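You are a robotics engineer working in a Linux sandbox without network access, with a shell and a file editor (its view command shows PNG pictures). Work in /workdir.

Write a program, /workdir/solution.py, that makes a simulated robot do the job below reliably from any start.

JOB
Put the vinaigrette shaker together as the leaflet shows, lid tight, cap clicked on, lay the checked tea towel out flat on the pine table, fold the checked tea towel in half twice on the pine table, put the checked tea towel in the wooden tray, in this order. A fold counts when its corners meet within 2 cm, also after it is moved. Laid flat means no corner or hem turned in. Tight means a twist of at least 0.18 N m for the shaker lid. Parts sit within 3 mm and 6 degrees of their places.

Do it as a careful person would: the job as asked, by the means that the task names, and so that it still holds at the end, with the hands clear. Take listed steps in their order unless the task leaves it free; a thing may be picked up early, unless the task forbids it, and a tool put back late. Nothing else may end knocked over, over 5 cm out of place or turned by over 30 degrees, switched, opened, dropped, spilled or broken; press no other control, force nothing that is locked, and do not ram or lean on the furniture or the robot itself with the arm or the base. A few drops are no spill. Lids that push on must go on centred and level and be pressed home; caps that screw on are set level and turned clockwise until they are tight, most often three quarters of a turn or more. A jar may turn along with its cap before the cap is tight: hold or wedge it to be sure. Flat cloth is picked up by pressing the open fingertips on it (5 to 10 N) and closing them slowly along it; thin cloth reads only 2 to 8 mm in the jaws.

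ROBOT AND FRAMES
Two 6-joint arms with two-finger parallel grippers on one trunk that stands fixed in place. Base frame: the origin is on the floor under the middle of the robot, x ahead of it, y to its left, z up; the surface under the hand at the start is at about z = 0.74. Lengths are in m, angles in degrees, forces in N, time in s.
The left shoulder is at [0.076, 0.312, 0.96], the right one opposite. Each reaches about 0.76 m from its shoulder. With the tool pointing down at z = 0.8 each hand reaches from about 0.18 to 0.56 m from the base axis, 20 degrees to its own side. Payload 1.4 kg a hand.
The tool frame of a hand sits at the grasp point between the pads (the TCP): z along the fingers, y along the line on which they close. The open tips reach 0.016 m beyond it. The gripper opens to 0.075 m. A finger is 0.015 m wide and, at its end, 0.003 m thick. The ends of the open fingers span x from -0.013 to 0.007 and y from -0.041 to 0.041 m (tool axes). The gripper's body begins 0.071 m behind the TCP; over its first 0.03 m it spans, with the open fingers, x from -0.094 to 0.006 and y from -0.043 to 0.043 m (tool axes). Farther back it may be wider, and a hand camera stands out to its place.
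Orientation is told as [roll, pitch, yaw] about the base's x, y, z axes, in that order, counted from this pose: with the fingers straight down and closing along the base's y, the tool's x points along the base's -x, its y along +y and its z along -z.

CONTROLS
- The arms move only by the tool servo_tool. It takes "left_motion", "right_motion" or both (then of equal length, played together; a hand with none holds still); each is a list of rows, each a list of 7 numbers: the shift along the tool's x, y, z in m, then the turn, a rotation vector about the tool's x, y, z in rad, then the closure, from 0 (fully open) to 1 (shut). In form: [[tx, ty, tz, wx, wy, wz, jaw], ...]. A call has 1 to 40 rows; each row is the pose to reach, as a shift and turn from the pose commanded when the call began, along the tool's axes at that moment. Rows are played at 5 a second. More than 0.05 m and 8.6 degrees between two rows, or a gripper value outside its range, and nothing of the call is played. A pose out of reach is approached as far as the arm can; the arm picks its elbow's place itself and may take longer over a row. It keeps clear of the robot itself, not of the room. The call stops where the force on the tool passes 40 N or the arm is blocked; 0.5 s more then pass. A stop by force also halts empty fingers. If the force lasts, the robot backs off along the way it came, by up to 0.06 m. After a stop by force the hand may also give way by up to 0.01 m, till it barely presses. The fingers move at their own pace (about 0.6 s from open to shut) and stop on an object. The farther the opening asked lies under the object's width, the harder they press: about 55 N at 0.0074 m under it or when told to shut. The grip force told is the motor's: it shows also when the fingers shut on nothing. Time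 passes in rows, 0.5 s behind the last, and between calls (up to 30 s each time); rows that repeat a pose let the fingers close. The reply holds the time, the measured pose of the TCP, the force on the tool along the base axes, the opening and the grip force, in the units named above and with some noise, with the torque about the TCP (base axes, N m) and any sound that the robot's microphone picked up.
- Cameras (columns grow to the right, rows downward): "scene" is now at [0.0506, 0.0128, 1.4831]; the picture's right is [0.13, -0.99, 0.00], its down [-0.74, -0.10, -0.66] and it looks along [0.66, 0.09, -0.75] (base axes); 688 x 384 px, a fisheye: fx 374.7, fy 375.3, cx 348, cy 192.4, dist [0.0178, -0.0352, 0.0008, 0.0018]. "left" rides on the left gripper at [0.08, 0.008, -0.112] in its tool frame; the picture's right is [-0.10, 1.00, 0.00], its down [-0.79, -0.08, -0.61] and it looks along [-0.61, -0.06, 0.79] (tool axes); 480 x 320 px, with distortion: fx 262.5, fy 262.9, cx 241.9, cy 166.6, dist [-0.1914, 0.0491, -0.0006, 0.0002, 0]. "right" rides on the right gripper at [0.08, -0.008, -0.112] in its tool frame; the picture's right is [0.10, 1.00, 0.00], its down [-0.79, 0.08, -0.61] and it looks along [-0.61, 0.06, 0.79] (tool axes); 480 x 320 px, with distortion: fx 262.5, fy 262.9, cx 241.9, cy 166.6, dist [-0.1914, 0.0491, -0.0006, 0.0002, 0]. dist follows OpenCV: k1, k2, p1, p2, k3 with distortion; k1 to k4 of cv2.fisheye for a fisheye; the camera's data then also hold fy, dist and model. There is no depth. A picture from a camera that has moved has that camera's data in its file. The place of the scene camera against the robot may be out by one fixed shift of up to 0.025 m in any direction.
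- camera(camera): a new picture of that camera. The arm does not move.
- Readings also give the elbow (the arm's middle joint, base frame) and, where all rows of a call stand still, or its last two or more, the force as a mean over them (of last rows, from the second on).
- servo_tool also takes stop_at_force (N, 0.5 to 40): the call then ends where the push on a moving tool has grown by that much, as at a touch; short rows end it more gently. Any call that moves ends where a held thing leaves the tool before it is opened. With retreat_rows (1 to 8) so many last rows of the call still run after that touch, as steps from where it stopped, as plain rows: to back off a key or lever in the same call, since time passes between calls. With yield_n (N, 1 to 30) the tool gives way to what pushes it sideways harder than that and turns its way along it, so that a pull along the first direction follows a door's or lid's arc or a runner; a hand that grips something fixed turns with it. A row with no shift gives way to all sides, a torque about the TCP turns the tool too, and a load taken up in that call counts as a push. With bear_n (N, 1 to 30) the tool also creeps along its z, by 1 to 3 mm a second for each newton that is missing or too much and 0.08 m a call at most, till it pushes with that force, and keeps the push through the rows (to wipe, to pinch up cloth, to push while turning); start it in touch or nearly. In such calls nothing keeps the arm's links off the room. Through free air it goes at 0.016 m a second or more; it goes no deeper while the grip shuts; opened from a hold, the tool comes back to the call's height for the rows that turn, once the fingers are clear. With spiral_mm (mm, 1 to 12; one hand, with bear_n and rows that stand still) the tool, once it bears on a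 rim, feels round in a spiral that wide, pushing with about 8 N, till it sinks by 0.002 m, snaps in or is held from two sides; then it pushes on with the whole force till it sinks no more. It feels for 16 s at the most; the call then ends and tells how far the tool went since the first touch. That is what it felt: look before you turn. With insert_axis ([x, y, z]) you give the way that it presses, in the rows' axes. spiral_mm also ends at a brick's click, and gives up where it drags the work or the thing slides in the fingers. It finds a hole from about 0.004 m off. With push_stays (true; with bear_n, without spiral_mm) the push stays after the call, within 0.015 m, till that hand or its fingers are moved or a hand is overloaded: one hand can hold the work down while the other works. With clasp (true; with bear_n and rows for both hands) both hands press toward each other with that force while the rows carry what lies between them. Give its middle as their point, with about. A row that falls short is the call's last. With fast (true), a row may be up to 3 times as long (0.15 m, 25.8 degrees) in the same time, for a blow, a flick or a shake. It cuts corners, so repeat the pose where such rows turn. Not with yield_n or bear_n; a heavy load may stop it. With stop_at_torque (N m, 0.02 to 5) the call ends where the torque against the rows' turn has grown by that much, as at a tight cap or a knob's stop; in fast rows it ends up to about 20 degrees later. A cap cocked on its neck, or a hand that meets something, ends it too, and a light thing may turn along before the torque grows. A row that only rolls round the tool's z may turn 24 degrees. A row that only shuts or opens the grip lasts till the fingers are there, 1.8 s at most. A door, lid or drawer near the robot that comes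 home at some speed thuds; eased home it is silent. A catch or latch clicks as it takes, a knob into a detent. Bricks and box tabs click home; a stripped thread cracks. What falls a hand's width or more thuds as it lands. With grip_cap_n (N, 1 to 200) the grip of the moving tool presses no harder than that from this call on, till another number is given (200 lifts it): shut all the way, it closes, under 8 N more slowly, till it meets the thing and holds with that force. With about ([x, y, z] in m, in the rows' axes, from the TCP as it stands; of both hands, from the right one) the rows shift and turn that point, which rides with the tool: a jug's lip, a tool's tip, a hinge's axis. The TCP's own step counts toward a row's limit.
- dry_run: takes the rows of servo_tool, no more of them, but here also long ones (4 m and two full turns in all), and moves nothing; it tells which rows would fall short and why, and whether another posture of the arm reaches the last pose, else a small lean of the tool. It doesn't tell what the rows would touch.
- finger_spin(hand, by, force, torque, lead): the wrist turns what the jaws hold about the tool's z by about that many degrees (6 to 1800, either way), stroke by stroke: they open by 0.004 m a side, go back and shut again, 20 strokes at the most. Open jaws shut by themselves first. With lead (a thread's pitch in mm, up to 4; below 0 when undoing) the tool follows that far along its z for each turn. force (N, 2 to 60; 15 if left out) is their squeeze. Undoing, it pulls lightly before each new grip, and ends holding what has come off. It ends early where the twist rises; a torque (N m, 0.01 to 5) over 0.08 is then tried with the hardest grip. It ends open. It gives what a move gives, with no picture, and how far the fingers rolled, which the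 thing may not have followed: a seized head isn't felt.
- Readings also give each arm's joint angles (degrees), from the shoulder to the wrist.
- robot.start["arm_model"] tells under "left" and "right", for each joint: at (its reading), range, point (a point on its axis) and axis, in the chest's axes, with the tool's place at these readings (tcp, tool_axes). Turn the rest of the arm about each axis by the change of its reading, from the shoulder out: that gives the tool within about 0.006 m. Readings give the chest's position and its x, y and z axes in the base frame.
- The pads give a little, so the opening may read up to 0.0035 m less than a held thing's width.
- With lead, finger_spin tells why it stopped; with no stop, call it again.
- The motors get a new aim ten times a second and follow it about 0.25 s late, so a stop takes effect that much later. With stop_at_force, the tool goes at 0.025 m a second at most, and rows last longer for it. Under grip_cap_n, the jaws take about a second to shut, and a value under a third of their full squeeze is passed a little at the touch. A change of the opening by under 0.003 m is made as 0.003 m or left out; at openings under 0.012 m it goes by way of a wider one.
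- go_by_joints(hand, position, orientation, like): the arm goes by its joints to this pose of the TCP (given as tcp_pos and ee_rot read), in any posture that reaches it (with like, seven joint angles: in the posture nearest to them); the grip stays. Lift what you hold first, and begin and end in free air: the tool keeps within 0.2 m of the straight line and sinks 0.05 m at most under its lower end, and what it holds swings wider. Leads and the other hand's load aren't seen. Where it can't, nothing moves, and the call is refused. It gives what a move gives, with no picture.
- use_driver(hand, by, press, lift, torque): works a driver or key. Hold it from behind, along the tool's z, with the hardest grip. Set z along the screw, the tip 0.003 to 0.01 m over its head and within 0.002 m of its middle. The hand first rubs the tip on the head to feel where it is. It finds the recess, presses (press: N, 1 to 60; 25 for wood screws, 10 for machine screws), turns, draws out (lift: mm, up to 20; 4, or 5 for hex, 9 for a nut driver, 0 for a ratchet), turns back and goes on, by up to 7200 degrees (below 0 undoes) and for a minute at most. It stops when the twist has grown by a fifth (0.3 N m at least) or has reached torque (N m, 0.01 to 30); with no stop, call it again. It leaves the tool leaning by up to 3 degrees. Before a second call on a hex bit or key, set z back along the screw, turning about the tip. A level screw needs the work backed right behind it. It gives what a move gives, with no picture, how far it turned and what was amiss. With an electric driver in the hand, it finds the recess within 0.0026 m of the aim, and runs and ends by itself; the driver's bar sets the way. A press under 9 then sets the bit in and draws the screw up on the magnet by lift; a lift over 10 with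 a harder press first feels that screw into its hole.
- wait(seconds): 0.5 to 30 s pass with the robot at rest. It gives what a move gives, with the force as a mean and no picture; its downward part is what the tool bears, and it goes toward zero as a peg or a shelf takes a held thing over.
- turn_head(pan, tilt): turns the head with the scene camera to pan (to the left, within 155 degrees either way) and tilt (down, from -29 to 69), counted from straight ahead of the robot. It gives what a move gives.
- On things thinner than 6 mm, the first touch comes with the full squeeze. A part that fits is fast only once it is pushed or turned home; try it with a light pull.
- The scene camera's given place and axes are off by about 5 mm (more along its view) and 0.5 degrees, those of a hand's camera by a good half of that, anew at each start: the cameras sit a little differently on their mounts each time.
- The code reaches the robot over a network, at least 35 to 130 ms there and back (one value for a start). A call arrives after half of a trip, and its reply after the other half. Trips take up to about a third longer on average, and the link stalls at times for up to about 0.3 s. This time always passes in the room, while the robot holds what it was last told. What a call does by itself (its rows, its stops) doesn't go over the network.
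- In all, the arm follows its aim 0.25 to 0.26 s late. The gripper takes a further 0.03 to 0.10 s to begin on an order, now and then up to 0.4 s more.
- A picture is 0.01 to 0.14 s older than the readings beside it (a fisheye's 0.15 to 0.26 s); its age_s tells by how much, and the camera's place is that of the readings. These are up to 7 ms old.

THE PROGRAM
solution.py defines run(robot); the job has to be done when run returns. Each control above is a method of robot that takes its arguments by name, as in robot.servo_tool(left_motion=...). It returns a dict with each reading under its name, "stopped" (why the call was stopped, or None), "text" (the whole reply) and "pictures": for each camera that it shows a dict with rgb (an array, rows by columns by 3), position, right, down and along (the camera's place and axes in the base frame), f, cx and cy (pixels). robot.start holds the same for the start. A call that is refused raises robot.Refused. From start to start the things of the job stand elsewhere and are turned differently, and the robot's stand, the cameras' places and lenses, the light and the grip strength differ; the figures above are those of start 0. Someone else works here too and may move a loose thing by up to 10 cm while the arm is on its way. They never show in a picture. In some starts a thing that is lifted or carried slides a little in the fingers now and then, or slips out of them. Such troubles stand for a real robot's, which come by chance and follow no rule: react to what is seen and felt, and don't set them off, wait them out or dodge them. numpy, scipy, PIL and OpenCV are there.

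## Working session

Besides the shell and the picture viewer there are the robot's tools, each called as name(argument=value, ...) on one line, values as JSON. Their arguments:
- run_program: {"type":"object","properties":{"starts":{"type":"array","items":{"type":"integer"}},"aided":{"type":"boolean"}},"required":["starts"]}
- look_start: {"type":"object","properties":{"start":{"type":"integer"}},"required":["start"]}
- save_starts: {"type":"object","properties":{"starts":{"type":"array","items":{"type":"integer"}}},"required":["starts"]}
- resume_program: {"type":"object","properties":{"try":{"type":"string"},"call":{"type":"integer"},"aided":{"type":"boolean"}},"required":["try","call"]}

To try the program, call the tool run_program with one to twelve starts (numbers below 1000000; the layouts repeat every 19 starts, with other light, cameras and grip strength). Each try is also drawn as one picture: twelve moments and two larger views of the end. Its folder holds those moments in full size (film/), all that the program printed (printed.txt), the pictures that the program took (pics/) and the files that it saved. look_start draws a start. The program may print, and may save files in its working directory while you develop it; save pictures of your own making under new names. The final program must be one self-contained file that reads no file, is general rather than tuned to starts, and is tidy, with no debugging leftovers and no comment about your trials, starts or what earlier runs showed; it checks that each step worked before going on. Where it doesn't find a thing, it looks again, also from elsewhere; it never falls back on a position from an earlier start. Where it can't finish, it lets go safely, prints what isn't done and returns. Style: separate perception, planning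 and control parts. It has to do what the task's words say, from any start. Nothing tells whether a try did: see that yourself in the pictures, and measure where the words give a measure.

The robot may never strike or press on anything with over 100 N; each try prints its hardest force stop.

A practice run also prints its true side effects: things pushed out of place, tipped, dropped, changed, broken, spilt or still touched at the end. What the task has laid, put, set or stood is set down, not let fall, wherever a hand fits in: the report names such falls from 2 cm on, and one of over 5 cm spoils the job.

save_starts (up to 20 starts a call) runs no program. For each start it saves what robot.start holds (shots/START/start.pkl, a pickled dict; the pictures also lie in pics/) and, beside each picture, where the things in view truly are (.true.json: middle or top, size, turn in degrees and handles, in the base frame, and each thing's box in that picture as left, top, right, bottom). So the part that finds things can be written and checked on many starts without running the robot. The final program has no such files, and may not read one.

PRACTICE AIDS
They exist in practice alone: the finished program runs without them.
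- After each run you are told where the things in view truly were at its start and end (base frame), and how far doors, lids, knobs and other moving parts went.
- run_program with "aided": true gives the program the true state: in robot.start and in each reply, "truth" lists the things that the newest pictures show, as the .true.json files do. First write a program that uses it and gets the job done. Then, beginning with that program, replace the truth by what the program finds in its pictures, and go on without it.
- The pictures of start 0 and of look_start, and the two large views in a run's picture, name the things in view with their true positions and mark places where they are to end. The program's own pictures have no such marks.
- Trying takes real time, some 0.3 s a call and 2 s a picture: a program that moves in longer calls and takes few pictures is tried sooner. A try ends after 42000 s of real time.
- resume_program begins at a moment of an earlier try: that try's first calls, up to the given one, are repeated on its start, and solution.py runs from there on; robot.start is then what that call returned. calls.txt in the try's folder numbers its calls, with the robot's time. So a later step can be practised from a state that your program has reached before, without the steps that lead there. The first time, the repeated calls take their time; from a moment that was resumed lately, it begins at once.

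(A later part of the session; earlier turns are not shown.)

View /workdir/runs/039_start62/film.png

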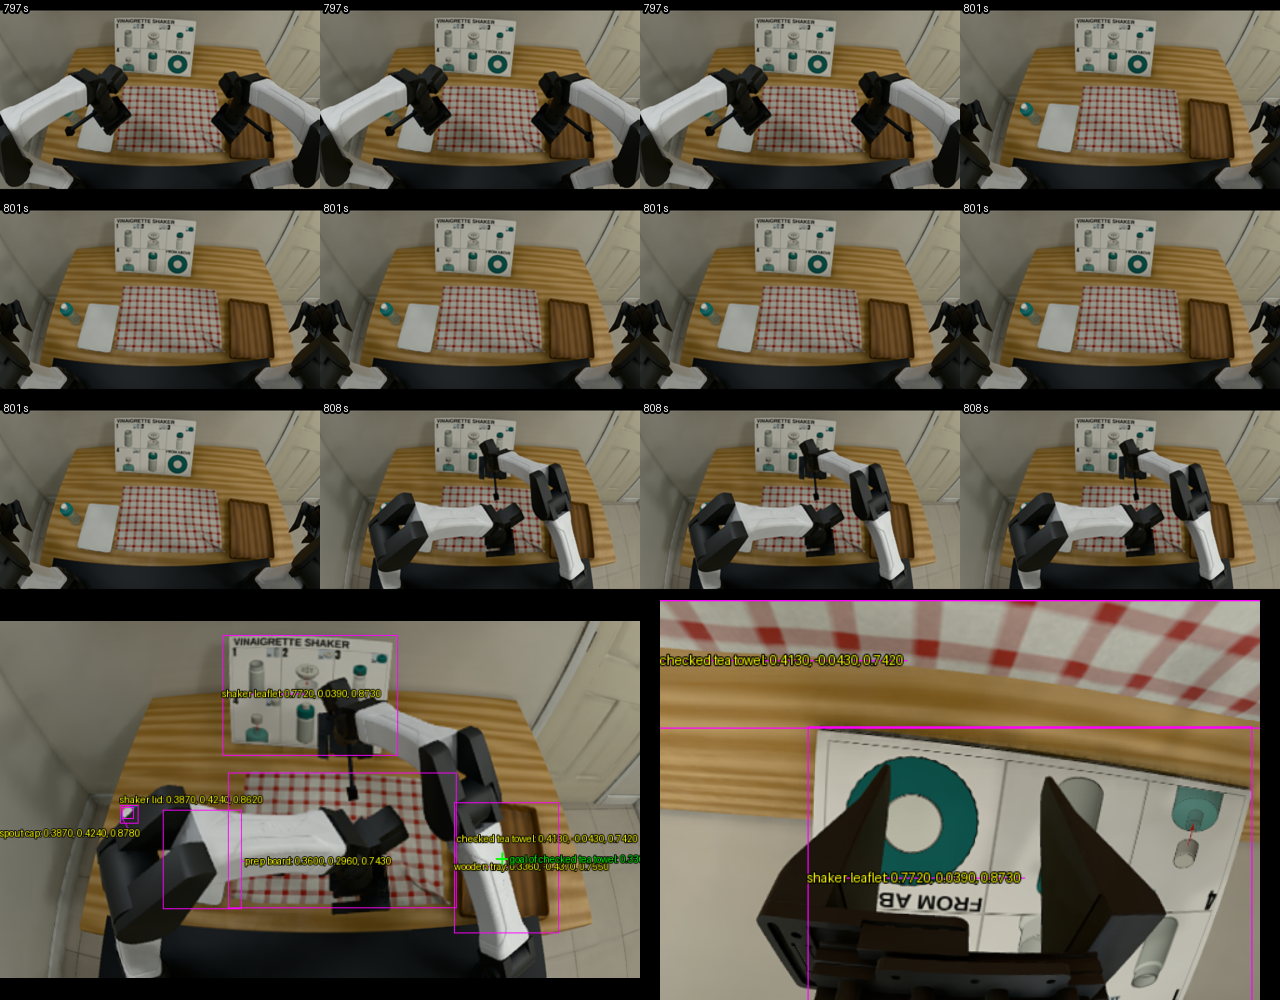

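```bash
cd /workdir/dev; cat xd.py; cat d3.py | head -40; python3 - <<'E'
from d4 import *
g=np.array([gap(balls(cl,a),balls(cr,b)) for a,b,l in pairs]); print(len(pairs),lab.sum())
for k in np.argsort(-g*(lab==1))[:22]:
    a,b,_=pairs[k]; A,B=balls(cl,a),balls(cr,b); d=norm(A[:,None]-B)-RAD[:,None]-RAD; print(round(g[k],3),np.unravel_index(d.argmin(),d.shape)[0],np.unravel_index(d.argmin(),d.shape)[1],a.round(0),b.round(0))
E
```

```text
def resume(robot):
    rig,(layout,parts,spread)=restore(robot,BLOB); job=TowelJob(rig,layout,parts.values()); return job
def rows_for(arm,poses):
    o=arm.chain.forward(arm.aim).inverse()
    return [vec(o.then(p).p,np.radians(rotvec_of(o.then(p).R)),0.5).tolist() for p in poses]
def probe(rig,n,m):
    rng=np.random.default_rng(2); out=[]; L,R=rig.arms
    def rnd(arm,p):
        for _ in range(30):
            o=arm.outward(p); P=Pose(p,tool_axes(o+rng.uniform(-105,105),rng.choice([0,rng.uniform(-20,50)]),o+rng.uniform(-40,40)))
            if arm.chain.margin(arm.chain.inverse(P))>6: return P
    for i in range(n):
        P=None
        while P is None: P=rnd(L,vec(rng.uniform(0.28,0.46),rng.uniform(-0.2,0.1),rng.uniform(0.81,0.9)))
        try: rig.follow({L:[P]},pace=0.04)
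        except Trouble as t: print(t)
        k=0
        while k<m:
            u=heading(-90+rng.uniform(-100,100)); c=P.p+UP*rng.uniform(-0.03,0.03); a=c+u*rng.uniform(0.2,0.28)+vec(0,-0.15,0); b=c+u*rng.uniform(0.02,0.2)
            Q=rnd(R,a)
            if Q is None or a[0]<0.25: continue
            w=[Pose(a+(b-a)*j/30,Q.R) for j in range(31)]; ok=next((j for j,X in enumerate(w) if R.chain.margin(R.chain.inverse(X))<2 or X.p[0]<0.24),31)
            if ok<15: continue
            w=[Pose(vec(0.36,-0.45,0.95),tool_axes(0))]+w[:ok]; k+=1
            try: t=rig.robot.robot.dry_run(right_motion=rows_for(R,w))['text']
            except Exception as e: t='EXC '+str(e)
            out.append((L.q.copy(),L.aim.copy(),[(X.p,X.R) for X in w],t))
    pickle.dump(out,open('dry.pkl','wb'))
from env import *
from scipy.optimize import least_squares
pairs=pickle.load(open('/tmp/pairs.pkl','rb')); cl,cr=Chain(1),Chain(-1); lab=np.array([p[2] for p in pairs])
def pre(c,qs):
    F=[c.frames(q) for q in qs]; return np.array([f[0].p for f in F]),np.array([f[0].R for f in F]),np.array([f[1] for f in F])
A,B=pre(cl,[p[0] for p in pairs]),pre(cr,[p[1] for p in pairs])
s=np.linspace(0,1,6)[:,None]
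def balls(F,x):
    p,R,pts=F
    fore=pts[:,2,None]+(pts[:,3]-pts[:,2])[:,None]*np.linspace(0.3,1,8)[:,None]; link=pts[:,3,None]+(pts[:,4]-pts[:,3])[:,None]*s[2::3]
    h=x[2:].reshape(-1,4); hand=p[:,None]+np.einsum('nij,kj->nki',R,h[:,:3])
    return np.concatenate([fore,link,hand],1),np.r_[[x[0]]*8,[x[1]]*2,h[:,3]]
def gap(x):
    (a,r),(b,_)=balls(A,x),balls(B,x); return (norm(a[:,:,None]-b[:,None])-r[:,None]-r).min((1,2))
def fit(x0):
    def res(x):
        g=gap(x); m=np.where(lab==1,np.maximum(g+0.001,0),np.maximum(0.001-g,0)); return np.r_[m/0.004,(x-x0)/0.05]
    r=least_squares(res,x0,loss='soft_l1',x_scale=0.01,max_nfev=60); g=gap(r.x)
    print(r.x[:2],'\n',r.x[2:].reshape(-1,4),'\nhit',np.percentile(g[lab==1],[50,90,99,100]),'free',np.percentile(g[lab==0],[0,1,10])); return r.x
if __name__=='__main__':
    fit(np.r_[0.055,0.06, -0.044,0,-0.13,0.06, -0.044,0,-0.09,0.06, -0.02,0,-0.03,0.03, 0,0,0,0.02, 0.08,0,-0.11,0.03])
    fit(np.r_[0.055,0.06, -0.044,0,-0.13,0.06, -0.044,0.05,-0.09,0.04, -0.044,-0.05,-0.09,0.04,-0.044,0,-0.06,0.04, -0.02,0,-0.03,0.03, 0,0,0,0.02, 0.08,0,-0.11,0.03])
1310 416
0.099 12 13 [-66.  44.  84.  35.  14.  81.] [ -5.  22. 118.  55.   2.  70.]
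0.092 9 9 [-45.  45.  77.  54.  -1.  48.] [ 10.  30.  99.  51.   0. 108.]
0.092 9 9 [-38.  18. 116.  43.   1. -95.] [30. 44. 72. 58.  2. 97.]
0.091 9 9 [-49.  53.  60.  66.   0. -76.] [  3.  24. 107.  48.   0. 101.]
0.089 9 9 [-47.  59.  47.  62.   8.  20.] [  2.  32.  89.  59.   0. 107.]
0.083 9 9 [-51.  54.  52.  74.   1.  57.] [  2.  21. 106.  56.   2.  92.]
0.08 8 8 [-32.  32. 106.  43.   0. -73.] [ 28.  49.  74.  34.  -0. 105.]
0.076 9 9 [-51.  54.  52.  74.   1.  57.] [  4.  24.  98.  65.  11. 113.]
0.075 9 9 [-66.  44.  84.  35.  14.  81.] [  2.  10. 128.  32.  -2.  58.]
0.074 9 9 [-44.  50.  58.  68.   0. -28.] [12. 44. 69. 65. -2. 98.]
0.072 9 9 [-49.  53.  60.  66.   0. -76.] [  6.  19. 118.  20.  10.  85.]
0.07 9 9 [-52.  57.  54.  45.  22. -20.] [ 1. 31. 93. 43.  1. 72.]
0.064 9 9 [-67.  46.  66.  55.   9.  92.] [  4.  15. 112.  53.   0.  37.]
0.064 12 12 [-66.  44.  84.  35.  14.  81.] [ 10.  21. 113.  46.   0.  24.]
0.058 9 9 [-47.  59.  47.  62.   8.  20.] [  6.  29.  98.  53.   0. 100.]
0.051 9 9 [-66.  44.  84.  35.  14.  81.] [  2. -10. 150.  23.  -5.  81.]
0.042 13 13 [-58.  54.  66.  23.   5.  89.] [-3. 29. 97. 55.  1. 71.]
0.041 11 9 [-43.  36. 105.  12. -26. -43.] [ 34.  19. 133.  32. -36.  20.]
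0.041 9 9 [-51.  54.  52.  74.   1.  57.] [ 11.   9. 118.  53.   0. 108.]
0.036 8 8 [-44.  50.  58.  68.   0. -28.] [ 16.  35.  88.  35.   5. 106.]
0.035 9 9 [-58.  44.  84.  26.  24.  76.] [ 15. -12. 145.  28. -19. 103.]
0.031 9 9 [-44.  50.  58.  68.   0. -28.] [16. 30. 86. 64.  0. 82.]
```

```bash
cd /workdir/dev; cat > d7.py <<'E'
from env import *
from scipy.optimize import least_squares
pairs=pickle.load(open('/workdir/dev/pairs.pkl','rb')); cl,cr=Chain(1),Chain(-1)
pairs+=[(vec(-60.479,27.752,103.53,33.629,-7.244,25.731),vec(26.913,61.973,50.8,39.957,-14.974,21.585),1)]*5
lab=np.array([p[2] for p in pairs])
def links(c,q):
    p,R,P,Q=c.base,np.eye(3),[],[]
    for axis,angle,link in zip(c.AXES,q-c.ZERO,c.LINKS):
        R=R@rotation(axis*angle); P.append(p); Q.append(R); p=p+R@link
    P[5],Q[5]=p,R@c.FLANGE; return P,Q
def pre(c,qs):
    F=[links(c,q) for q in qs]; return np.array([f[0] for f in F]),np.array([f[1] for f in F])
A,B=pre(cl,[p[0] for p in pairs]),pre(cr,[p[1] for p in pairs])
def put(F,fr,x): return F[0][:,fr]+np.einsum('nkij,kj->nki',F[1][:,fr],x[:,:3])
def gap(fr,x):
    a,b=put(A,fr,x),put(B,fr,x); return (norm(a[:,:,None]-b[:,None])-x[:,3,None]-x[:,3]).min((1,2))
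def loss(g): return np.log1p((np.where(lab==1,np.maximum(g,0),np.maximum(-g,0))/0.006)**2).sum()
fr=[2]*7+[3]*3+[5]*4
x=np.array([[0.035*k,0,0.06/7*k,0.046] for k in range(7)]+[[0.037*k,0,0,0.065] for k in range(3)]+[[-0.044,0,-0.125,0.055],[-0.044,0,-0.085,0.048],[-0.035,0,-0.045,0.04],[-0.015,0,-0.005,0.025]])
if __name__=='__main__':
  rng=np.random.default_rng(0)
  for it in range(3):
    g0=gap(fr,x); a,b=put(A,fr,x),put(B,fr,x); print('loss',loss(g0)); res=[]
    for f in (2,3,4,5):
        def L(y):
            p,q=put(A,[f],y[None]),put(B,[f],y[None])
            return loss(np.minimum.reduce([g0,(norm(p-b)-x[:,3]-y[3]).min(1),(norm(q-a)-x[:,3]-y[3]).min(1),norm(p-q)[:,0]-2*y[3]]))
        Y=[np.r_[rng.uniform(-0.13,0.13,3)+(0.12*(f==2),0,-0.08*(f==5)),rng.uniform(0.015,0.07)] for _ in range(900)]; y=min(Y,key=L); l=L(y)
        for k in range(300):
            z=y+rng.normal(0,0.006,4); m=L(z)
            if m<l: y,l=z,m
        res.append((l,f,y)); print(f,round(l),y)
    l,f,y=min(res,key=lambda r:r[0]); fr=fr+[f]; x=np.vstack([x,y]); g=gap(fr,x); print('hit',np.percentile(g[lab==1],[50,90,95,99]),g[-1],'free',np.percentile(g[lab==0],[1,10,25]))
E
python3 d7.py
```

```text
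loss 443.62751350704957
2 410 [0.047 0.127 0.108 0.046]
3 432 [-0.059  0.06   0.012  0.019]
4 422 [-0.002  0.004  0.05   0.023]
5 387 [ 0.137 -0.044 -0.023 -0.002]
hit [-0.003  0.01   0.019  0.052] 0.05240420256424384 free [-0.035 -0.007  0.001]
loss 386.6918895915328
2 362 [-0.013  0.098  0.063  0.039]
3 375 [-0.062  0.044  0.018  0.034]
4 371 [-0.056 -0.002 -0.026  0.041]
5 385 [-0.076 -0.029 -0.187  0.026]
hit [-0.003  0.009  0.015  0.036] -0.0019291579910273998 free [-0.035 -0.007  0.001]
loss 361.76312352317336
2 352 [0.073 0.121 0.103 0.029]
3 337 [ 0.009  0.028 -0.015  0.041]
4 345 [ 0.138 -0.048 -0.044  0.028]
5 360 [-0.048  0.055 -0.163  0.013]
hit [-0.005  0.007  0.015  0.036] -0.0019291579910273998 free [-0.035 -0.007  0.   ]
```

```bash
cd /workdir/dev; cat > d8.py <<'E'
from fake import *
from PIL import Image
rig=FakeRig('030_start62','laid'); L=load_log('039_start62'); r=L['calls'][-1][2]; v=L['views'][0]
for a in rig.arms: a.read(r)
f=sorted(glob.glob('/workdir/runs/039_start62/film/*'))[-1]; im=np.array(Image.open(f).convert('RGB')); print(im.shape)
k=2.4; im=cv2.resize((255*(im/255)**0.6).astype(np.uint8),None,fx=k*688/im.shape[1],fy=k*688/im.shape[1],interpolation=cv2.INTER_CUBIC)
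for a in rig.arms:
    for c,rad in zip(a.chain.balls(a.q),Chain.RADII):
        p=v.project(c)*k; cv2.circle(im,tuple(p.astype(int).tolist()),int(rad/norm(c-v.pose.p)*375*k),(0,255,0),1)
show([im[100:900,350:1450]],1,1.0)
E
python3 d8.py
```

```text
(400, 640, 3)
```

View /workdir/view/a.png

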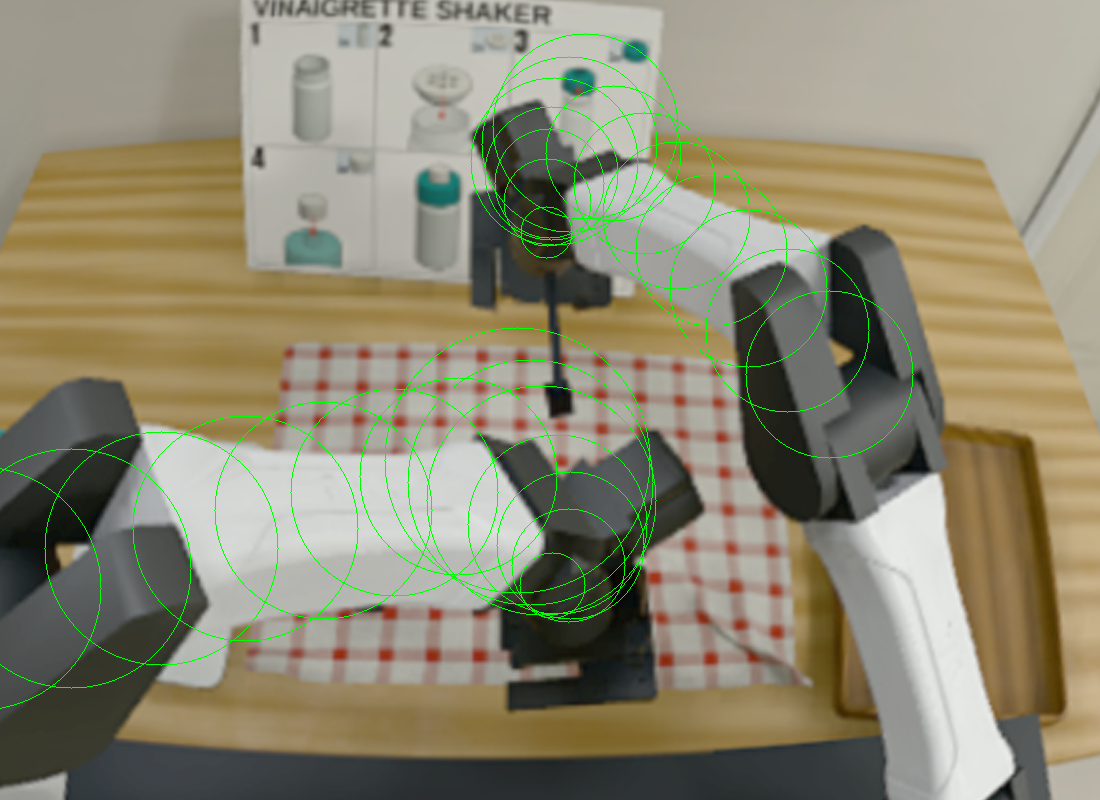

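```bash
cd /workdir/dev; python3 - <<'E'
from d7 import *
for off,r in ((0,0.01),(0.05,0.04),(0.06,0.04),(0.07,0.035),(0.08,0.03),(0.08,0.04),(-0.06,0.04)):
  for re in (0.046,0.06,0.07):
    y=np.vstack([x,[0,0,off,r]]); y[:2,3]=re; g=gap(fr+[4],y); print(off,r,re,round(loss(g)),np.percentile(g[lab==1],[50,90,95,99]),round(g[-1],3),np.percentile(g[lab==0],[1,10,25]))
E
```

```text
0 0.01 0.046 444 [-0.003  0.015  0.042  0.088] 0.052 [-0.035 -0.007  0.002]
0 0.01 0.06 440 [-0.003  0.015  0.038  0.088] 0.038 [-0.035 -0.007  0.002]
0 0.01 0.07 439 [-0.003  0.014  0.031  0.088] 0.028 [-0.035 -0.007  0.002]
0.05 0.04 0.046 794 [-0.017  0.005  0.032  0.068] 0.032 [-0.035 -0.019 -0.012]
0.05 0.04 0.06 788 [-0.017  0.005  0.018  0.068] 0.018 [-0.035 -0.019 -0.012]
0.05 0.04 0.07 785 [-0.017  0.005  0.017  0.068] 0.008 [-0.035 -0.019 -0.012]
0.06 0.04 0.046 1100 [-0.024 -0.002  0.022  0.059] 0.022 [-0.038 -0.026 -0.019]
0.06 0.04 0.06 1092 [-0.024 -0.002  0.013  0.059] 0.008 [-0.038 -0.026 -0.019]
0.06 0.04 0.07 1093 [-0.024 -0.002  0.013  0.059] -0.002 [-0.038 -0.026 -0.019]
0.07 0.035 0.046 1183 [-0.027 -0.002  0.018  0.056] 0.018 [-0.04  -0.029 -0.021]
0.07 0.035 0.06 1175 [-0.027 -0.002  0.013  0.056] 0.004 [-0.04  -0.029 -0.021]
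0.07 0.035 0.07 1178 [-0.027 -0.004  0.013  0.056] -0.006 [-0.04  -0.029 -0.021]
0.08 0.03 0.046 1248 [-0.029 -0.001  0.013  0.053] 0.013 [-0.042 -0.032 -0.023]
0.08 0.03 0.06 1240 [-0.029 -0.001  0.013  0.053] -0.001 [-0.042 -0.032 -0.023]
0.08 0.03 0.07 1246 [-0.029 -0.004  0.013  0.053] -0.011 [-0.042 -0.032 -0.023]
0.08 0.04 0.046 1684 [-0.039 -0.016  0.003  0.043] 0.003 [-0.051 -0.042 -0.033]
0.08 0.04 0.06 1685 [-0.039 -0.016  0.002  0.043] -0.011 [-0.051 -0.042 -0.033]
0.08 0.04 0.07 1691 [-0.039 -0.019  0.002  0.043] -0.021 [-0.051 -0.042 -0.033]
-0.06 0.04 0.046 462 [-0.003  0.014  0.042  0.088] 0.052 [-0.038 -0.008  0.002]
-0.06 0.04 0.06 458 [-0.003  0.014  0.038  0.088] 0.038 [-0.038 -0.008  0.002]
-0.06 0.04 0.07 457 [-0.003  0.013  0.031  0.088] 0.028 [-0.038 -0.008  0.002]
```

```bash
cd /workdir/dev; python3 - <<'E'
from ed import *
sub('10_geometry.py','RADII = vec([0.046] * 7, [0.065] * 3, 0.055,','RADII = vec([0.06] * 2, [0.046] * 5, [0.065] * 3, 0.035, 0.055,')
sub('10_geometry.py','''        pose, points, _ = self.frames(q)
        return np.vstack([np.linspace(points[2], points[3], 8)[:7], np.linspace(points[3], points[4], 3),
                          pose.to_base''','''        pose, points, axes = self.frames(q)
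        return np.vstack([np.linspace(points[2], points[3], 8)[:7], np.linspace(points[3], points[4], 3),
                          points[4] + 0.07 * axes[4], pose.to_base''')
sub('32_cloth_planning.py','''-min(gap, 0.035), routes))
            if gap > 0.035:''','''-min(gap, 0.025), routes))
            if gap > 0.025:''')
sub('32_cloth_planning.py','spare > 0.01:','spare > 0.005:')
sub('32_cloth_planning.py','1 - spare / 0.04','1 - spare / 0.03')
sub('32_cloth_planning.py','''arm.joints_for(pose.raised(rise)) for arm, pose in poses.items()}) for rise in (0, 0.04))''','''arm.joints_for(pose.backed(rise)) for arm, pose in poses.items()}) for rise in (0, 0.06))''')
sub('/workdir/dev/xi.py',"overhead(a,p,p.p[2]+0.05)]","leant_into_reach(a,p.backed(0.06))]")
sub('/workdir/dev/fake.py',"min(g)<0.025","min(g)<0.018")
E
./mk.sh xi.py 030_start62 laid 'fold1(job)'; python3 fk.py 030_start62 laid | cut -c1-150;  ./mk.sh xi.py 030_start62 laid 'fold1(job); fold2(job)'
```

```text
resume 030_start62 call 379
[0] sheet [365, 502]
[0] shift [0, 0, 0] -90 16
[0] shift [0, 0, 0] 0 32
[0] open 0.002 0.002 [0, 0]
[0] hang c1-c0 [21, 482, -15] c2-c3 [29, 494, 0] c3-c0 [335, -11, -16] max 605 open 0.95 top 0.76
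[0] laid c1-c0 [21, 482, -15] c2-c3 [29, 494, 0] c3-c0 [335, -11, -16] max 605 open 0.95 top 0.76
[0] fold1 c1-c0 [21, 482, -15] c2-c3 [29, 494, 0] c3-c0 [335, -11, -16] max 605 open 0.95 top 0.76
1.2685911655426025 ['(30, 0) 0.05817', '(30, 0) 0.05558', '(30, 0) 0.06809']
rows 178
resume 030_start62 call 379
```

```bash
cd /workdir/dev; python3 - <<'E'
from ed import *
sub('32_cloth_planning.py','spare / 0.03','spare / 0.045')
sub('/workdir/dev/fake.py',"min(g)<0.018","min(g)<0.028")
E
./mk.sh xi.py 030_start62 laid 'fold1(job)'; python3 fk.py 030_start62 laid | cut -c1-150 | grep -v c1-c0;  ./mk.sh xi.py 030_start62 laid 'fold1(job); fold2(job)'
```

```text
resume 030_start62 call 379
[0] sheet [365, 502]
[0] shift [0, 0, 0] -90 24
[0] shift [0, 0, 0] 0 32
[0] open 0.002 0.002 [0, 0]
1.2478492259979248 ['(30, 0) 0.05796', '(30, 0) 0.05558', '(30, 0) 0.06809']
rows 178
resume 030_start62 call 379
```

resume_program(try="030_start62", call=379, aided=true)

```text
start 62: the program ran to its end; ended at 931 s after 52 calls; force stops 0; side effects: none; picture: runs/040_start62/film.png
truly, at the start (base frame, m): vinaigrette shaker middle [0.567, 0.199, 0.767], turned 81.0 degrees; strainer insert middle [0.406, 0.342, 0.754], turned -126.0 degrees; shaker lid middle [0.308, 0.396, 0.764], turned -136.0 degrees; spout cap middle [0.326, 0.236, 0.755], turned -21.0 degrees; checked tea towel middle [0.373, -0.029, 0.764], its own corners [[0.402, -0.084, 0.741], [0.246, 0.004, 0.741], [0.295, -0.092, 0.743], [0.57, -0.007, 0.741]], 16% lying open; pine table top [0.535, -0.05, 0.74], turned -90.0 degrees; linen tray top [0.336, -0.437, 0.745], turned -99.0 degrees; prep board middle [0.36, 0.296, 0.743], turned -94.0 degrees
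truly, at the end (base frame, m): vinaigrette shaker middle [0.387, 0.424, 0.8], turned 4.0 degrees; shaker lid middle [0.387, 0.424, 0.862], turned 98.0 degrees; spout cap middle [0.387, 0.424, 0.878], turned 9.0 degrees; checked tea towel middle [0.385, 0.008, 0.749], its own corners [[0.444, -0.161, 0.741], [0.357, 0.066, 0.741], [0.53, -0.004, 0.745], [0.449, -0.157, 0.741]], 33% lying open; pine table top [0.535, -0.05, 0.74], turned -90.0 degrees; linen tray top [0.336, -0.437, 0.745], turned -99.0 degrees; wooden tray middle [0.336, -0.437, 0.755], turned -99.0 degrees; prep board middle [0.36, 0.296, 0.743], turned -94.0 degrees
[380] sheet [365, 502]
[382] shift [-5, -2, 0] -90 24
[383] shift [-3, 3, 0] 0 32
[396] open 0.0016 0.0026 [2, 4]
[399] hang c1-c0 [10, 0, 3] c2-c3 [17, 29, 0] c3-c0 [333, -96, 9] max 356 open 0.13 top 1.012
[401] laid c1-c0 [1, 27, 2] c2-c3 [5, 6, 2] c3-c0 [334, -97, -3] max 358 open 0.5 top 0.761
[406] fold1 c1-c0 [1, 28, 2] c2-c3 [5, 6, 2] c3-c0 [331, -99, -3] max 356 open 0.5 top 0.761
[407] sheet [365, 254]
[409] shift [-1, -3, 0] 72 8
[410] shift [-2, 2, 0] 72 0
[421] open 0.0018 0.002 [-1, 8]
[424] hang c1-c0 [-143, 221, -19] c2-c3 [-10, 118, -31] c3-c0 [9, -2, 11] max 272 open 0.16 top 0.949
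[426] laid c1-c0 [-87, 227, 0] c2-c3 [81, 153, 3] c3-c0 [5, 4, 0] max 243 open 0.33 top 0.781
[431] fold2 c1-c0 [-87, 227, 0] c2-c3 [81, 153, 4] c3-c0 [5, 4, 0] max 243 open 0.33 top 0.778
real 289 calls 431
```

```bash
cd /workdir/dev; python3 v9.py 040_start62:395:432 4 0.72 s; grep -h "pressed\|pinched\|>" ../runs/040_start62/trace.txt
```

```text
[395, 396, 399, 401, 406, 407, 409, 410, 420, 421, 424, 426, 431]
[391] pressed [(array([ 0.527, -2.364,  1.7  ]), (7.74), (3.69)), (array([1.969, 2.279, 4.019]), (6.92), (2.72))]
[392]    > stopped in row 6 (left hand): the held thing left the tool; the commanded pose is now the measured one
[396] pinched [(0.0016, -90, 'holds c0 at [  -8. -213.  -35.]'), (0.0026, 0, 'holds c2 at [ 17. 223. -52.]')]
[417] pressed [(array([-0.054, -1.498, -0.557]), (7.51), (4.0)), (array([-1.164,  0.48 ,  8.09 ]), (8.12), (0.0))]
[421] pinched [(0.0018, 72, 'holds c1 at [-231. -134.  -11.]'), (0.002, 72, 'holds c0 at [-149.   39.  -21.]')]
```

View /workdir/view/a.png

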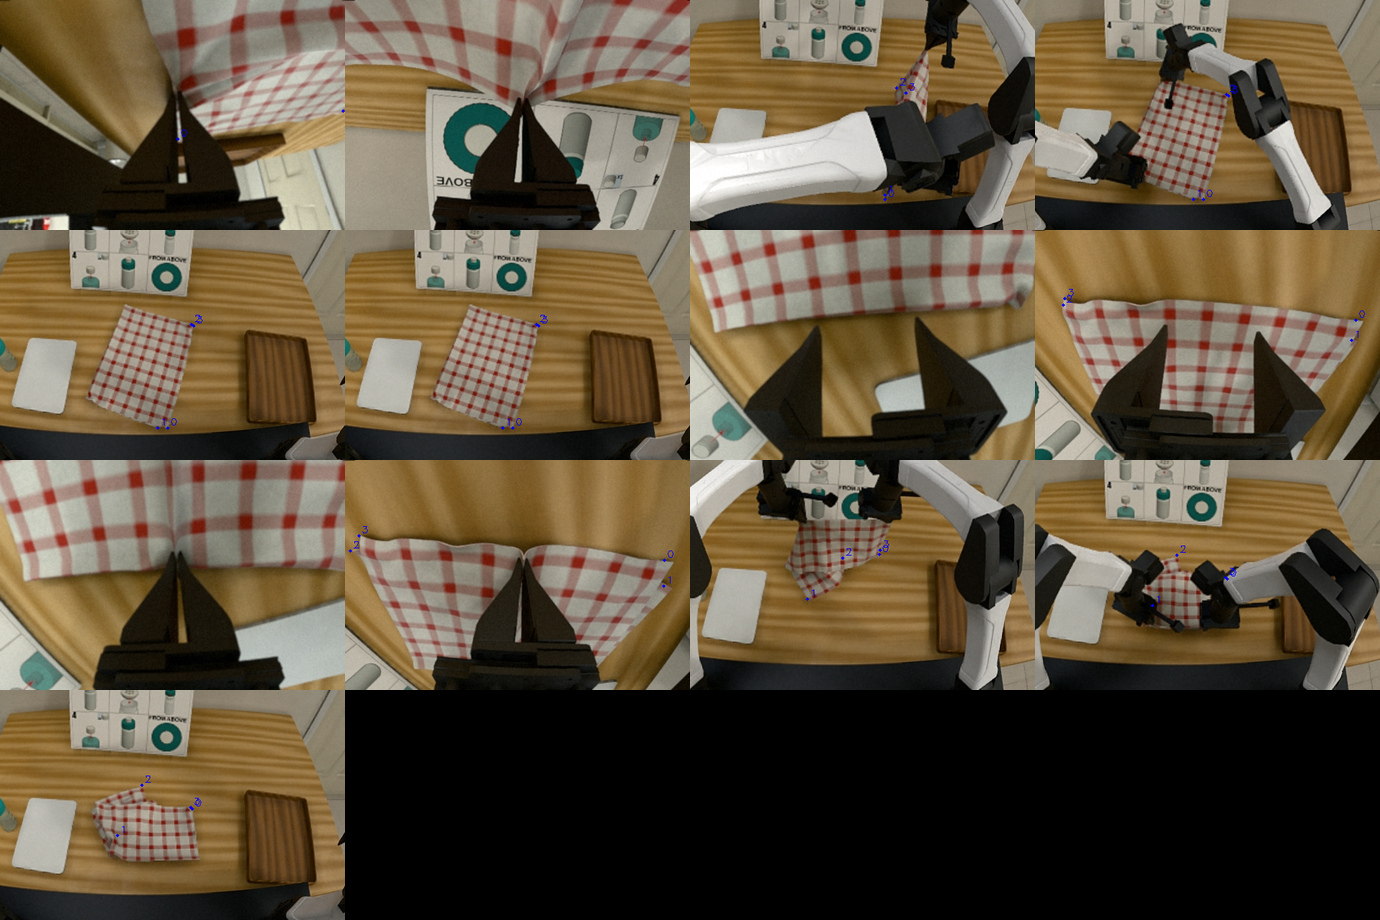

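```bash
cd /workdir/dev; python3 - <<'E'
from ed import *
cut('30_planning.py','def arm_gap(','def leant_into_reach','''def arm_gap(arms, poses):
    """The room between the two arms at {arm: Pose}; an arm that is not named stays where it is."""
    postures = {arm: arm.joints_for(poses[arm]) if arm in poses else arm.goal for arm in arms}
    balls = [arm.chain.balls(q) for arm, q in postures.items()]
    hands = [arm.chain.forward(q).to_base(BODY_POINTS[::3]) for arm, q in postures.items()]
    return min((norm(balls[0][:, None] - balls[1]) - Chain.RADII[:, None] - Chain.RADII).min(),
               cKDTree(hands[0]).query(hands[1], distance_upper_bound=0.1)[0].min())


''')
cut('32_cloth_planning.py','def plan_carry(','def astride(','''def plan_carry(arms, tracks, least_lean=0):
    """The poses along {arm: [(point, yaw)]}, with the hands leant apart as far as the arms need."""
    @functools.cache
    def route(arm, lean):
        return [holding(arm, point, yaw, lean) for point, yaw in tracks[arm]]

    options = []
    for leans in sorted(itertools.product(range(least_lean, 46, 15), repeat=len(tracks)), key=sum):
        with contextlib.suppress(Trouble):
            routes = {arm: route(arm, lean) for arm, lean in zip(tracks, leans)}
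            gap = min(arm_gap(arms, dict(zip(routes, poses))) for poses in zip(*routes.values()))
            options.append((-min(gap, 0.025), routes))
            if gap > 0.025:
                break
    if not options:
        raise Trouble("the towel cannot be carried that way")
    trace("carry", leans, gap)  #DBG
    return {arm: [swinging(arm.target, poses[0], share) for share in (0.25, 0.5, 0.75)] + poses
            for arm, poses in best(options).items()}


def plan_pinch(arms, arm, point, yaws, room, gap):
    """A pose with both fingertips level on a point, at one of the yaws, a list of (cost, yaw); or None."""
    options, point = [], at_height(point, TABLE + BOARD_HEIGHT * (room.layout.board.distance(point) < gap / 3))
    for (cost, yaw), pitch in itertools.product(yaws, (0, 8, -8, 16, -16, 24, -24, 32, -32, 40, -40)):
        pose = tips_at(point, tool_axes(yaw, pitch))
        cost += abs(pitch) / 16 + awkwardness(arm, pose, room, gap)
        if cost < math.inf:
            spare = min(arm_gap(arms, {arm: each}) for each in (pose, pose.raised(0.04)))
            options.append((cost + 8 * max(1 - spare / 0.04, 0) if spare > 0.005 else math.inf, pose))
    return best(options)


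''')
cut('60_towel.py','    def plan(','    def close_look(','''    def plan(self, arm, point, yaws, gap=PINCH_GAP):
        pose = plan_pinch(self.rig.arms, arm, point, yaws, self.room, gap)
        if pose is None:
            raise Trouble(f"the {arm.name} hand cannot get at the towel")
        return pose

    def pose_at(self, arm, corner, facing, inset=INSET):
        return self.plan(arm, corner.tip + corner.inward * inset, astride(corner, facing))

''')
cut('60_towel.py','        self.pinch({arm: pose}','    def check_grips(','''        self.pinch(arm, pose, bearing(corner.inward))

    def press_on(self, arm, pose, gap, force, within=0.0025):
        """Sets the open fingertips down at a pose. Returns that pose at the height where they came to rest."""
        rig, push = self.rig, 0.0
        rig.straight({arm: pose.raised(0.02)}, pace=0.015, gap=gap)
        rig.settle({arm: pose.raised(0.02)}, within=within)
        rig.straight({arm: pose.raised(0.004)}, pace=0.006, free=False)
        for _ in range(6):
            if arm.force[2] > force:
                break
            push += np.clip(force + 1.5 - arm.force[2], 0, 4)
            rig.follow({arm: [pose.raised(0.004)]}, least=2, push={arm: -UP * push})
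        trace("pressed", (arm.pose.p - pose.p) * 1000, arm.force[2], push)  #DBG
        self.sag[arm] = arm.pose.p[2] - pose.p[2]
        return pose.raised(self.sag[arm])

    def pinch(self, arm, pose, inward, gap=PINCH_GAP, within=0.0025):
        """Gathers the cloth between the fingertips. Its turning is counted from the bearing `inward`."""
        pose = self.press_on(arm, pose, gap, 5, within)
        for _ in range(2):
            with contextlib.suppress(Dropped):
                self.rig.grip([arm], 0, rows=8, hold=3)
                break
        self.rig.straight({arm: pose.raised(0.015)}, pace=0.01)
        trace("pinched", arm.opening, round(yaw_of(arm.pose)), towel_held(arm))  #DBG
        self.grips[arm] = wrap(yaw_of(pose) - inward)
        self.check_grips()

''')
sub('60_towel.py','def carry(self, ways, pace=0.025, **options)','def carry(self, ways, pace=0.025, lean=0, **options)')
sub('60_towel.py','plan_carry(tracks)','plan_carry(self.rig.arms, tracks, lean)')
sub('/workdir/dev/fake.py',"arm_gap({a:(tracks[a][k].q if a in tracks else a.goal) for a in s.arms})","arm_gap(s.arms,{a:a.chain.true_pose(tracks[a][k].q,a.errors) for a in tracks})")
cut('/workdir/dev/xi.py','def take(','def pair(','''def aim(job,a,sheet,point,yaws,gap):
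    rig=job.rig; pose=job.plan(a,point,yaws,gap)
    rig.travel(a,leant_into_reach(a,pose.backed(0.06)),hold=3,gap=WIDEST,grip_cap_n=200)
    seen=sheet.seen_again(point,Cloth(rig.look(a),job.layout,patch(point)))
    trace('shift',None if seen is None else mm(seen-point),round(yaw_of(pose)),round(angle_between(pose.R[:,2],-UP)),level=0)
    return pose if seen is None else pose.shifted(seen-point)
def along(line,turns=(0,10,-10),sides=(0,180)): return [(abs(t)/10,line+s+t) for t in turns for s in sides]
''')
cut('/workdir/dev/xi.py','def fold1(',None,'''def fold1(job,bias=0.0,gap=0.04,line2=165):
    rig=job.rig; L,R=rig.arms; S=Sheet(job.survey(),0); trace('sheet',mm(S.size),level=0); h=S.size[0]/2
    pts={L:S.at(-h+0.016,bias),R:S.at(h-0.016,bias)}; line=bearing(pts[L]-pts[R]); span=norm(pts[L]-pts[R]); mid=(pts[L]+pts[R])/2; length=0.485*S.size[1]
    job.pinch(L,aim(job,L,S,pts[L],along(line,sides=(180,)),gap),line,gap,0.0012)
    job.carry({L:[(L.target.to_base(TIPS)+vec(0.01,0,0.01),None)]},lean=45,hold=0)
    job.pinch(R,aim(job,R,S,pts[R],along(line),gap),line,gap,0.0012); trace('open',L.opening,R.opening,mm(list(job.sag.values())),level=0)
    pair(job,[(mid,TABLE+0.12,line),(mid,TABLE+length+0.015,line2)],span,hold=0,pace=0.018)
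    lay(job,vec(0.40,job.spread.centre[1]+0.02,0),line2-90,length,span,line2); away(job,'fold1')
def fold2(job,mode,bias=0.0,gap=0.04):
    rig=job.rig; L,R=rig.arms; S=Sheet(job.survey(),-15); trace('sheet',mm(S.size),level=0); h=S.size[1]/2
    pts={L:S.at(bias,h-0.014),R:S.at(bias,-h+0.012)}; line=bearing(pts[L]-pts[R]); span=norm(pts[L]-pts[R]); mid=(pts[L]+pts[R])/2; length=0.485*S.size[0]
    if mode=='bare':
        pose=aim(job,R,S,pts[R],along(line),gap); p=job.press_on(R,pose.shifted(heading(line)*0.004),gap,2.5); push=R.load
        rig.follow({R:[R.target.shifted(heading(line)*0.025)]},pace=0.005,push={R:push}); trace('slid',R.force,level=0)
        rig.straight({R:p.shifted(heading(line)*0.025).raised(0.02)},pace=0.01); rig.straight({R:pose.raised(0.03)},pace=0.01); rig.look(R); trace(*gaps(),level=0)
        job.pinch(R,pose.shifted(-heading(line)*0.003),line,gap,0.0012)
    else:
        job.pinch(R,aim(job,R,S,pts[R]+heading(line)*0.004,along(line+90),0.055),line,0.055,0.0012)
    job.pinch(L,aim(job,L,S,pts[L],along(line),gap),line,gap,0.0012); trace('open',L.opening,R.opening,mm(list(job.sag.values())),level=0)
    span=min(span,norm(fingertips(L)-fingertips(R)))
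    pair(job,[(mid,TABLE+0.1,line),(mid,TABLE+length+0.015,line)],span,hold=0,pace=0.018)
    lay(job,vec(0.37,-0.04,0),180,length,span,90); away(job,'fold2')
''')
E
./mk.sh xi.py 030_start62 laid 'fold1(job)'; python3 fk.py 030_start62 laid | cut -c1-150 | grep -v c1-c0;  ./mk.sh xi.py 030_start62 laid 'fold1(job,0.003); fold2(job,"bare",-0.003)'
```

```text
resume 030_start62 call 379
[0] sheet [365, 502]
[0] shift [0, 0, 0] 0 0
[0] shift [0, 0, 0] 0 32
[0] open 0.002 0.002 [4, 4]
1.2945716381072998 ['(45,) 0.3755', '(15, 0) 0.03659', '(30, 0) 0.06037', '(30, 0) 0.06613']
rows 247
resume 030_start62 call 379
```

```bash
cd /workdir/dev; ./mk.sh xi.py 030_start62 laid 'fold1(job,-0.003); fold2(job,"bare",0.003)'
```

```text
resume 030_start62 call 379
```

resume_program(try="030_start62", call=379, aided=true)

```text
start 62: the program ran to its end; ended at 821 s after 8 calls; force stops 0; side effects: none; picture: runs/041_start62/film.png
truly, at the start (base frame, m): vinaigrette shaker middle [0.567, 0.199, 0.767], turned 81.0 degrees; strainer insert middle [0.406, 0.342, 0.754], turned -126.0 degrees; shaker lid middle [0.308, 0.396, 0.764], turned -136.0 degrees; spout cap middle [0.326, 0.236, 0.755], turned -21.0 degrees; checked tea towel middle [0.373, -0.029, 0.764], its own corners [[0.402, -0.084, 0.741], [0.246, 0.004, 0.741], [0.295, -0.092, 0.743], [0.57, -0.007, 0.741]], 16% lying open; pine table top [0.535, -0.05, 0.74], turned -90.0 degrees; linen tray top [0.336, -0.437, 0.745], turned -99.0 degrees; prep board middle [0.36, 0.296, 0.743], turned -94.0 degrees
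truly, at the end (base frame, m): vinaigrette shaker middle [0.387, 0.424, 0.8], turned 4.0 degrees; shaker lid middle [0.387, 0.424, 0.862], turned 98.0 degrees; spout cap middle [0.387, 0.424, 0.878], turned 9.0 degrees; checked tea towel middle [0.413, -0.043, 0.742], its own corners [[0.231, -0.281, 0.757], [0.252, 0.201, 0.742], [0.595, 0.202, 0.741], [0.566, -0.292, 0.741]], 95% lying open; pine table top [0.535, -0.05, 0.74], turned -90.0 degrees; linen tray top [0.336, -0.437, 0.745], turned -99.0 degrees; wooden tray middle [0.336, -0.437, 0.755], turned -99.0 degrees; prep board middle [0.36, 0.296, 0.743], turned -94.0 degrees
[380] sheet [365, 502]
[382] shift [-2, -2, 0] 0 0
[387] racks, **options)
           ~~~~~~~~~^^^^^^^^^^^^^^^^^^^
  File "solution.py", line 1717, in play
    if self._servo(list(batch), motions, options):
       ~~~~~~~~~~~^^^^^^^^^^^^^^^^^^^^^^^^^^^^^^^
  File "solution.py", line 1736, in _servo
    raise Trouble(f"the arm was stopped: {stopped}")
<run_path>.Trouble: the arm was stopped: out of reach

real 12 calls 387
```

```bash
cd /workdir/dev; tail -n 12 ../runs/041_start62/trace.txt | grep -v '^ ' | cut -c1-330;  python3 - <<'E'
from fake import *
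rig=FakeRig('030_start62','laid'); L=load_log('041_start62'); r=L['calls'][-1][2]; a=rig.left
for c in L['calls'][-3:]:
    a.read(c[2]); print(a.pose.p,a.force,a.q,body_gap(a,a.q),platform_gap(a.pose.to_base(BODY_POINTS)))
E
```

```text
[385] settle [(4.5)]
[386] settle [(1.4)]
[387]    > left hand out of reach, approached as far as the arm can: row 4 (row 4: the arm would meet the robot's body; short by 0.003 m and 0.0 degrees)
[387] racks, **options)
<run_path>.Trouble: the arm was stopped: out of reach

[ 0.25  -0.052  0.777] [-0.58  0.12  1.05] [-56.695  44.534  90.025  44.842   0.807 -59.09 ] 0.05989700909318842 0.018367391982194087
[ 0.252 -0.051  0.774] [-0.35 -0.15  1.25] [-56.391  44.814  90.11   44.588   1.222 -59.488] 0.06256186871333211 0.020593150878485955
[ 0.255 -0.05   0.764] [ 0.4 -0.3  1.3] [-56.129  46.008  90.509  42.709   1.285 -58.92 ] 0.06504622958822456 0.022737600162165916
```

```bash
cd /workdir/dev; python3 - <<'E'
from d7 import *
_,body=pickle.load(open('/workdir/dev/dry.pkl','rb')); ch={'left':cl,'right':cr}
Q=[(ch[a],q,l) for w,l in body for a,q in w.items()]+[(cl,vec(-56.129,46.008,90.509,42.709,1.285,-58.92),1)]*3; lb=np.array([q[2] for q in Q]); print(len(Q),lb.sum())
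B0=np.array([c.balls(q) for c,q,_ in Q]); Ps=[c.forward(q) for c,q,_ in Q]
def G(X,R,front=0.181,top=0.854):
    x,y,z=np.moveaxis(X,-1,0); return (np.minimum(np.hypot(np.maximum(x-front,0),np.maximum(z-top,0)),np.hypot(np.maximum(x,0),np.maximum(abs(y)-0.2,0)))-R).min(1)
def rep(g): return round(np.log1p((np.where(lb==1,np.maximum(g,0),np.maximum(-g,0))/0.006)**2).sum()),np.percentile(g[lb==1],[50,90,95,99]),round(g[-1],3),np.percentile(g[lb==0],[1,10,25])
print(rep(G(B0,Chain.RADII)))
cam=np.array([P.to_base(vec(0.08,0,-0.112)) for P in Ps])[:,None]
for r in (0.01,0.02,0.03,0.04): print(r,rep(np.minimum(G(B0,Chain.RADII),G(cam,r))))
for r in (0.01,0.02,0.03,0.04):
    g=gap(fr+[5],np.vstack([x,[0.08,0,-0.112,r]])); print(r,round(loss(g)),np.percentile(g[lab==1],[50,90,95,99]),np.percentile(g[lab==0],[1,10,25]))
E
```

```text
315 131
(148, array([-0.003,  0.014,  0.038,  0.065]), np.float64(0.065), array([-0.034, -0.013, -0.001]))
0.01 (121, array([-0.004,  0.01 ,  0.013,  0.022]), np.float64(0.011), array([-0.034, -0.013, -0.004]))
0.02 (125, array([-0.005,  0.008,  0.011,  0.022]), np.float64(0.001), array([-0.034, -0.017, -0.005]))
0.03 (129, array([-0.006,  0.006,  0.011,  0.022]), np.float64(-0.009), array([-0.034, -0.019, -0.006]))
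0.04 (190, array([-0.012,  0.006,  0.011,  0.022]), np.float64(-0.019), array([-0.04 , -0.02 , -0.012]))
0.01 610 [-0.006  0.009  0.016  0.052] [-0.041 -0.018 -0.004]
0.02 737 [-0.006  0.008  0.013  0.05 ] [-0.048 -0.026 -0.007]
0.03 916 [-0.008  0.008  0.012  0.05 ] [-0.058 -0.035 -0.011]
0.04 1148 [-0.009  0.006  0.01   0.05 ] [-0.07  -0.045 -0.019]
```

```bash
cd /workdir/dev; python3 - <<'E'
from ed import *
sub('10_geometry.py','''[-0.035, 0, -0.045], [-0.015, 0, -0.005]])''','''[-0.035, 0, -0.045], [-0.015, 0, -0.005],
                           [0.08, 0, -0.112]])''')
sub('10_geometry.py','0.048, 0.04, 0.025)','0.048, 0.04, 0.025, 0.025)')
sub('10_geometry.py','import math\n','import math\nimport re\n')
cut('40_control.py','        stopped = reply["stopped"] or (','    @staticmethod\n    def _rows','''        stopped = reply["stopped"]
        if stopped or "out of reach" in reply["text"]:
            for arm in arms:
                arm.lose_aim()
        if max(map(float, re.findall(r"short by ([\\d.]+) m", reply["text"])), default=0) > 0.012:
            raise Trouble("the arm fell short of its way")
        if stopped and "left the tool" in stopped:
            raise Dropped(stopped)
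        if stopped and not {"stop_at_force", "stop_at_torque"} & set(options):
            raise Trouble(f"the arm was stopped: {stopped}")
        return bool(stopped)

''')
E
grep -h "out of reach" ../runs/*/trace.txt | grep '>' | cut -c1-260 | sed 's/^[^>]*>//' | tail -12; ./mk.sh xi.py 030_start62 laid 'fold1(job)'; python3 fk.py 030_start62 laid | cut -c1-150 | grep -v c1-c0;  ./mk.sh xi.py 030_start62 laid 'fold1(job,-0.003); fold2(job,"bare",0.003)'
```

```text
 left hand out of reach, approached as far as the arm can: row 1 (row 1: the arm would meet the robot's body; short by 0.015 m and 3.0 degrees)
 left hand out of reach, approached as far as the arm can: row 16 (row 16: the arm would meet the robot's body; short by 0.018 m and 0.0 degrees)
 left hand out of reach, approached as far as the arm can: row 16 (row 16: the arm would meet the robot's body; short by 0.012 m and 0.0 degrees)
 left hand out of reach, approached as far as the arm can: row 16 (row 16: the arm would meet the robot's body; short by 0.007 m and 0.0 degrees)
 left hand out of reach, approached as far as the arm can: row 2 (row 2: joint 4 at its end (1 is at the shoulder); short by 0.007 m and 2.0 degrees)
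 right hand out of reach, approached as far as the arm can: row 15 (row 15: the arm would meet the other arm; short by 0.041 m and 3.0 degrees)
.Trouble: the arm was stopped: out of reach
 left hand out of reach, approached as far as the arm can: row 24 (row 24: the arm would meet the other arm; short by 0.004 m and 0.0 degrees)
.Trouble: the arm was stopped: out of reach
 left hand out of reach, approached as far as the arm can: row 26 (row 26: the arm would meet the robot's body; short by 0.008 m and 5.0 degrees)
 left hand out of reach, approached as far as the arm can: row 4 (row 4: the arm would meet the robot's body; short by 0.003 m and 0.0 degrees)
.Trouble: the arm was stopped: out of reach
resume 030_start62 call 379
[0] sheet [365, 502]
[0] shift [0, 0, 0] 0 16
  guard 0.012 24 26 0.059 [array([ 0.539, -0.055,  0.798])]
[0] shift [0, 0, 0] 0 32
  guard 0.023 0 4 0.185 [array([ 0.571, -0.054,  0.768])]
[0] open 0.002 0.002 [4, 4]
1.2742936611175537 ['(45,) 0.378', '(15, 0) 0.03781', '(30, 0) 0.06037', '(30, 0) 0.06613']
rows 248
resume 030_start62 call 379
```

resume_program(try="030_start62", call=379, aided=true)

```text
start 62: the program ran to its end; ended at 955 s after 61 calls; force stops 0; side effects: none; picture: runs/042_start62/film.png
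truly, at the start (base frame, m): vinaigrette shaker middle [0.567, 0.199, 0.767], turned 81.0 degrees; strainer insert middle [0.406, 0.342, 0.754], turned -126.0 degrees; shaker lid middle [0.308, 0.396, 0.764], turned -136.0 degrees; spout cap middle [0.326, 0.236, 0.755], turned -21.0 degrees; checked tea towel middle [0.373, -0.029, 0.764], its own corners [[0.402, -0.084, 0.741], [0.246, 0.004, 0.741], [0.295, -0.092, 0.743], [0.57, -0.007, 0.741]], 16% lying open; pine table top [0.535, -0.05, 0.74], turned -90.0 degrees; linen tray top [0.336, -0.437, 0.745], turned -99.0 degrees; prep board middle [0.36, 0.296, 0.743], turned -94.0 degrees
truly, at the end (base frame, m): vinaigrette shaker middle [0.387, 0.424, 0.8], turned 4.0 degrees; shaker lid middle [0.387, 0.424, 0.862], turned 98.0 degrees; spout cap middle [0.387, 0.424, 0.878], turned 9.0 degrees; checked tea towel middle [0.429, -0.006, 0.744], its own corners [[0.244, -0.099, 0.745], [0.249, -0.085, 0.744], [0.572, -0.127, 0.741], [0.571, -0.139, 0.741]], 47% lying open; pine table top [0.535, -0.05, 0.74], turned -90.0 degrees; wooden tray middle [0.336, -0.437, 0.755], turned -99.0 degrees; prep board middle [0.36, 0.296, 0.743], turned -94.0 degrees; shaker leaflet middle [0.772, 0.039, 0.873], turned -96.0 degrees
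[380] sheet [365, 502]
[382] shift [-4, -2, 0] 0 16
[395] shift [-2, 1, 0] 0 32
[407] open 0.002 0.0024 [3, 4]
[410] hang c1-c0 [33, 30, -4] c2-c3 [6, 3, -19] c3-c0 [332, -81, 3] max 347 open 0.09 top 1.021
[412] laid c1-c0 [14, 7, -5] c2-c3 [0, 12, 0] c3-c0 [340, -52, -9] max 344 open 0.45 top 0.772
[417] fold1 c1-c0 [15, 7, -5] c2-c3 [0, 12, 0] c3-c0 [340, -52, -9] max 344 open 0.48 top 0.762
[418] sheet [367, 247]
[420] shift [-2, 0, 0] 77 0
[426] slid [-2.9  -2.75  0.69]
[429] c1-c0 [15, 7, -5] c2-c3 [0, 12, 0] c3-c0 [340, -52, -9] max 344 open 0.48 top 0.762
[440] ),line,gap,0.0012)
    ~~~~~~~~~^^^^^^^^^^^^^^^^^^^^^^^^^^^^^^^^^^^^^^^^^^^^^^^^^^^^^^
  File "solution.py", line 2304, in pinch
    self.check_grips()
    ~~~~~~~~~~~~~~~~^^
  File "solution.py", line 2310, in check_grips
    raise Dropped(f"the {arm.name} hand has no hold on the towel")
<run_path>.Dropped: the right hand has no hold on the towel

real 286 calls 440
```

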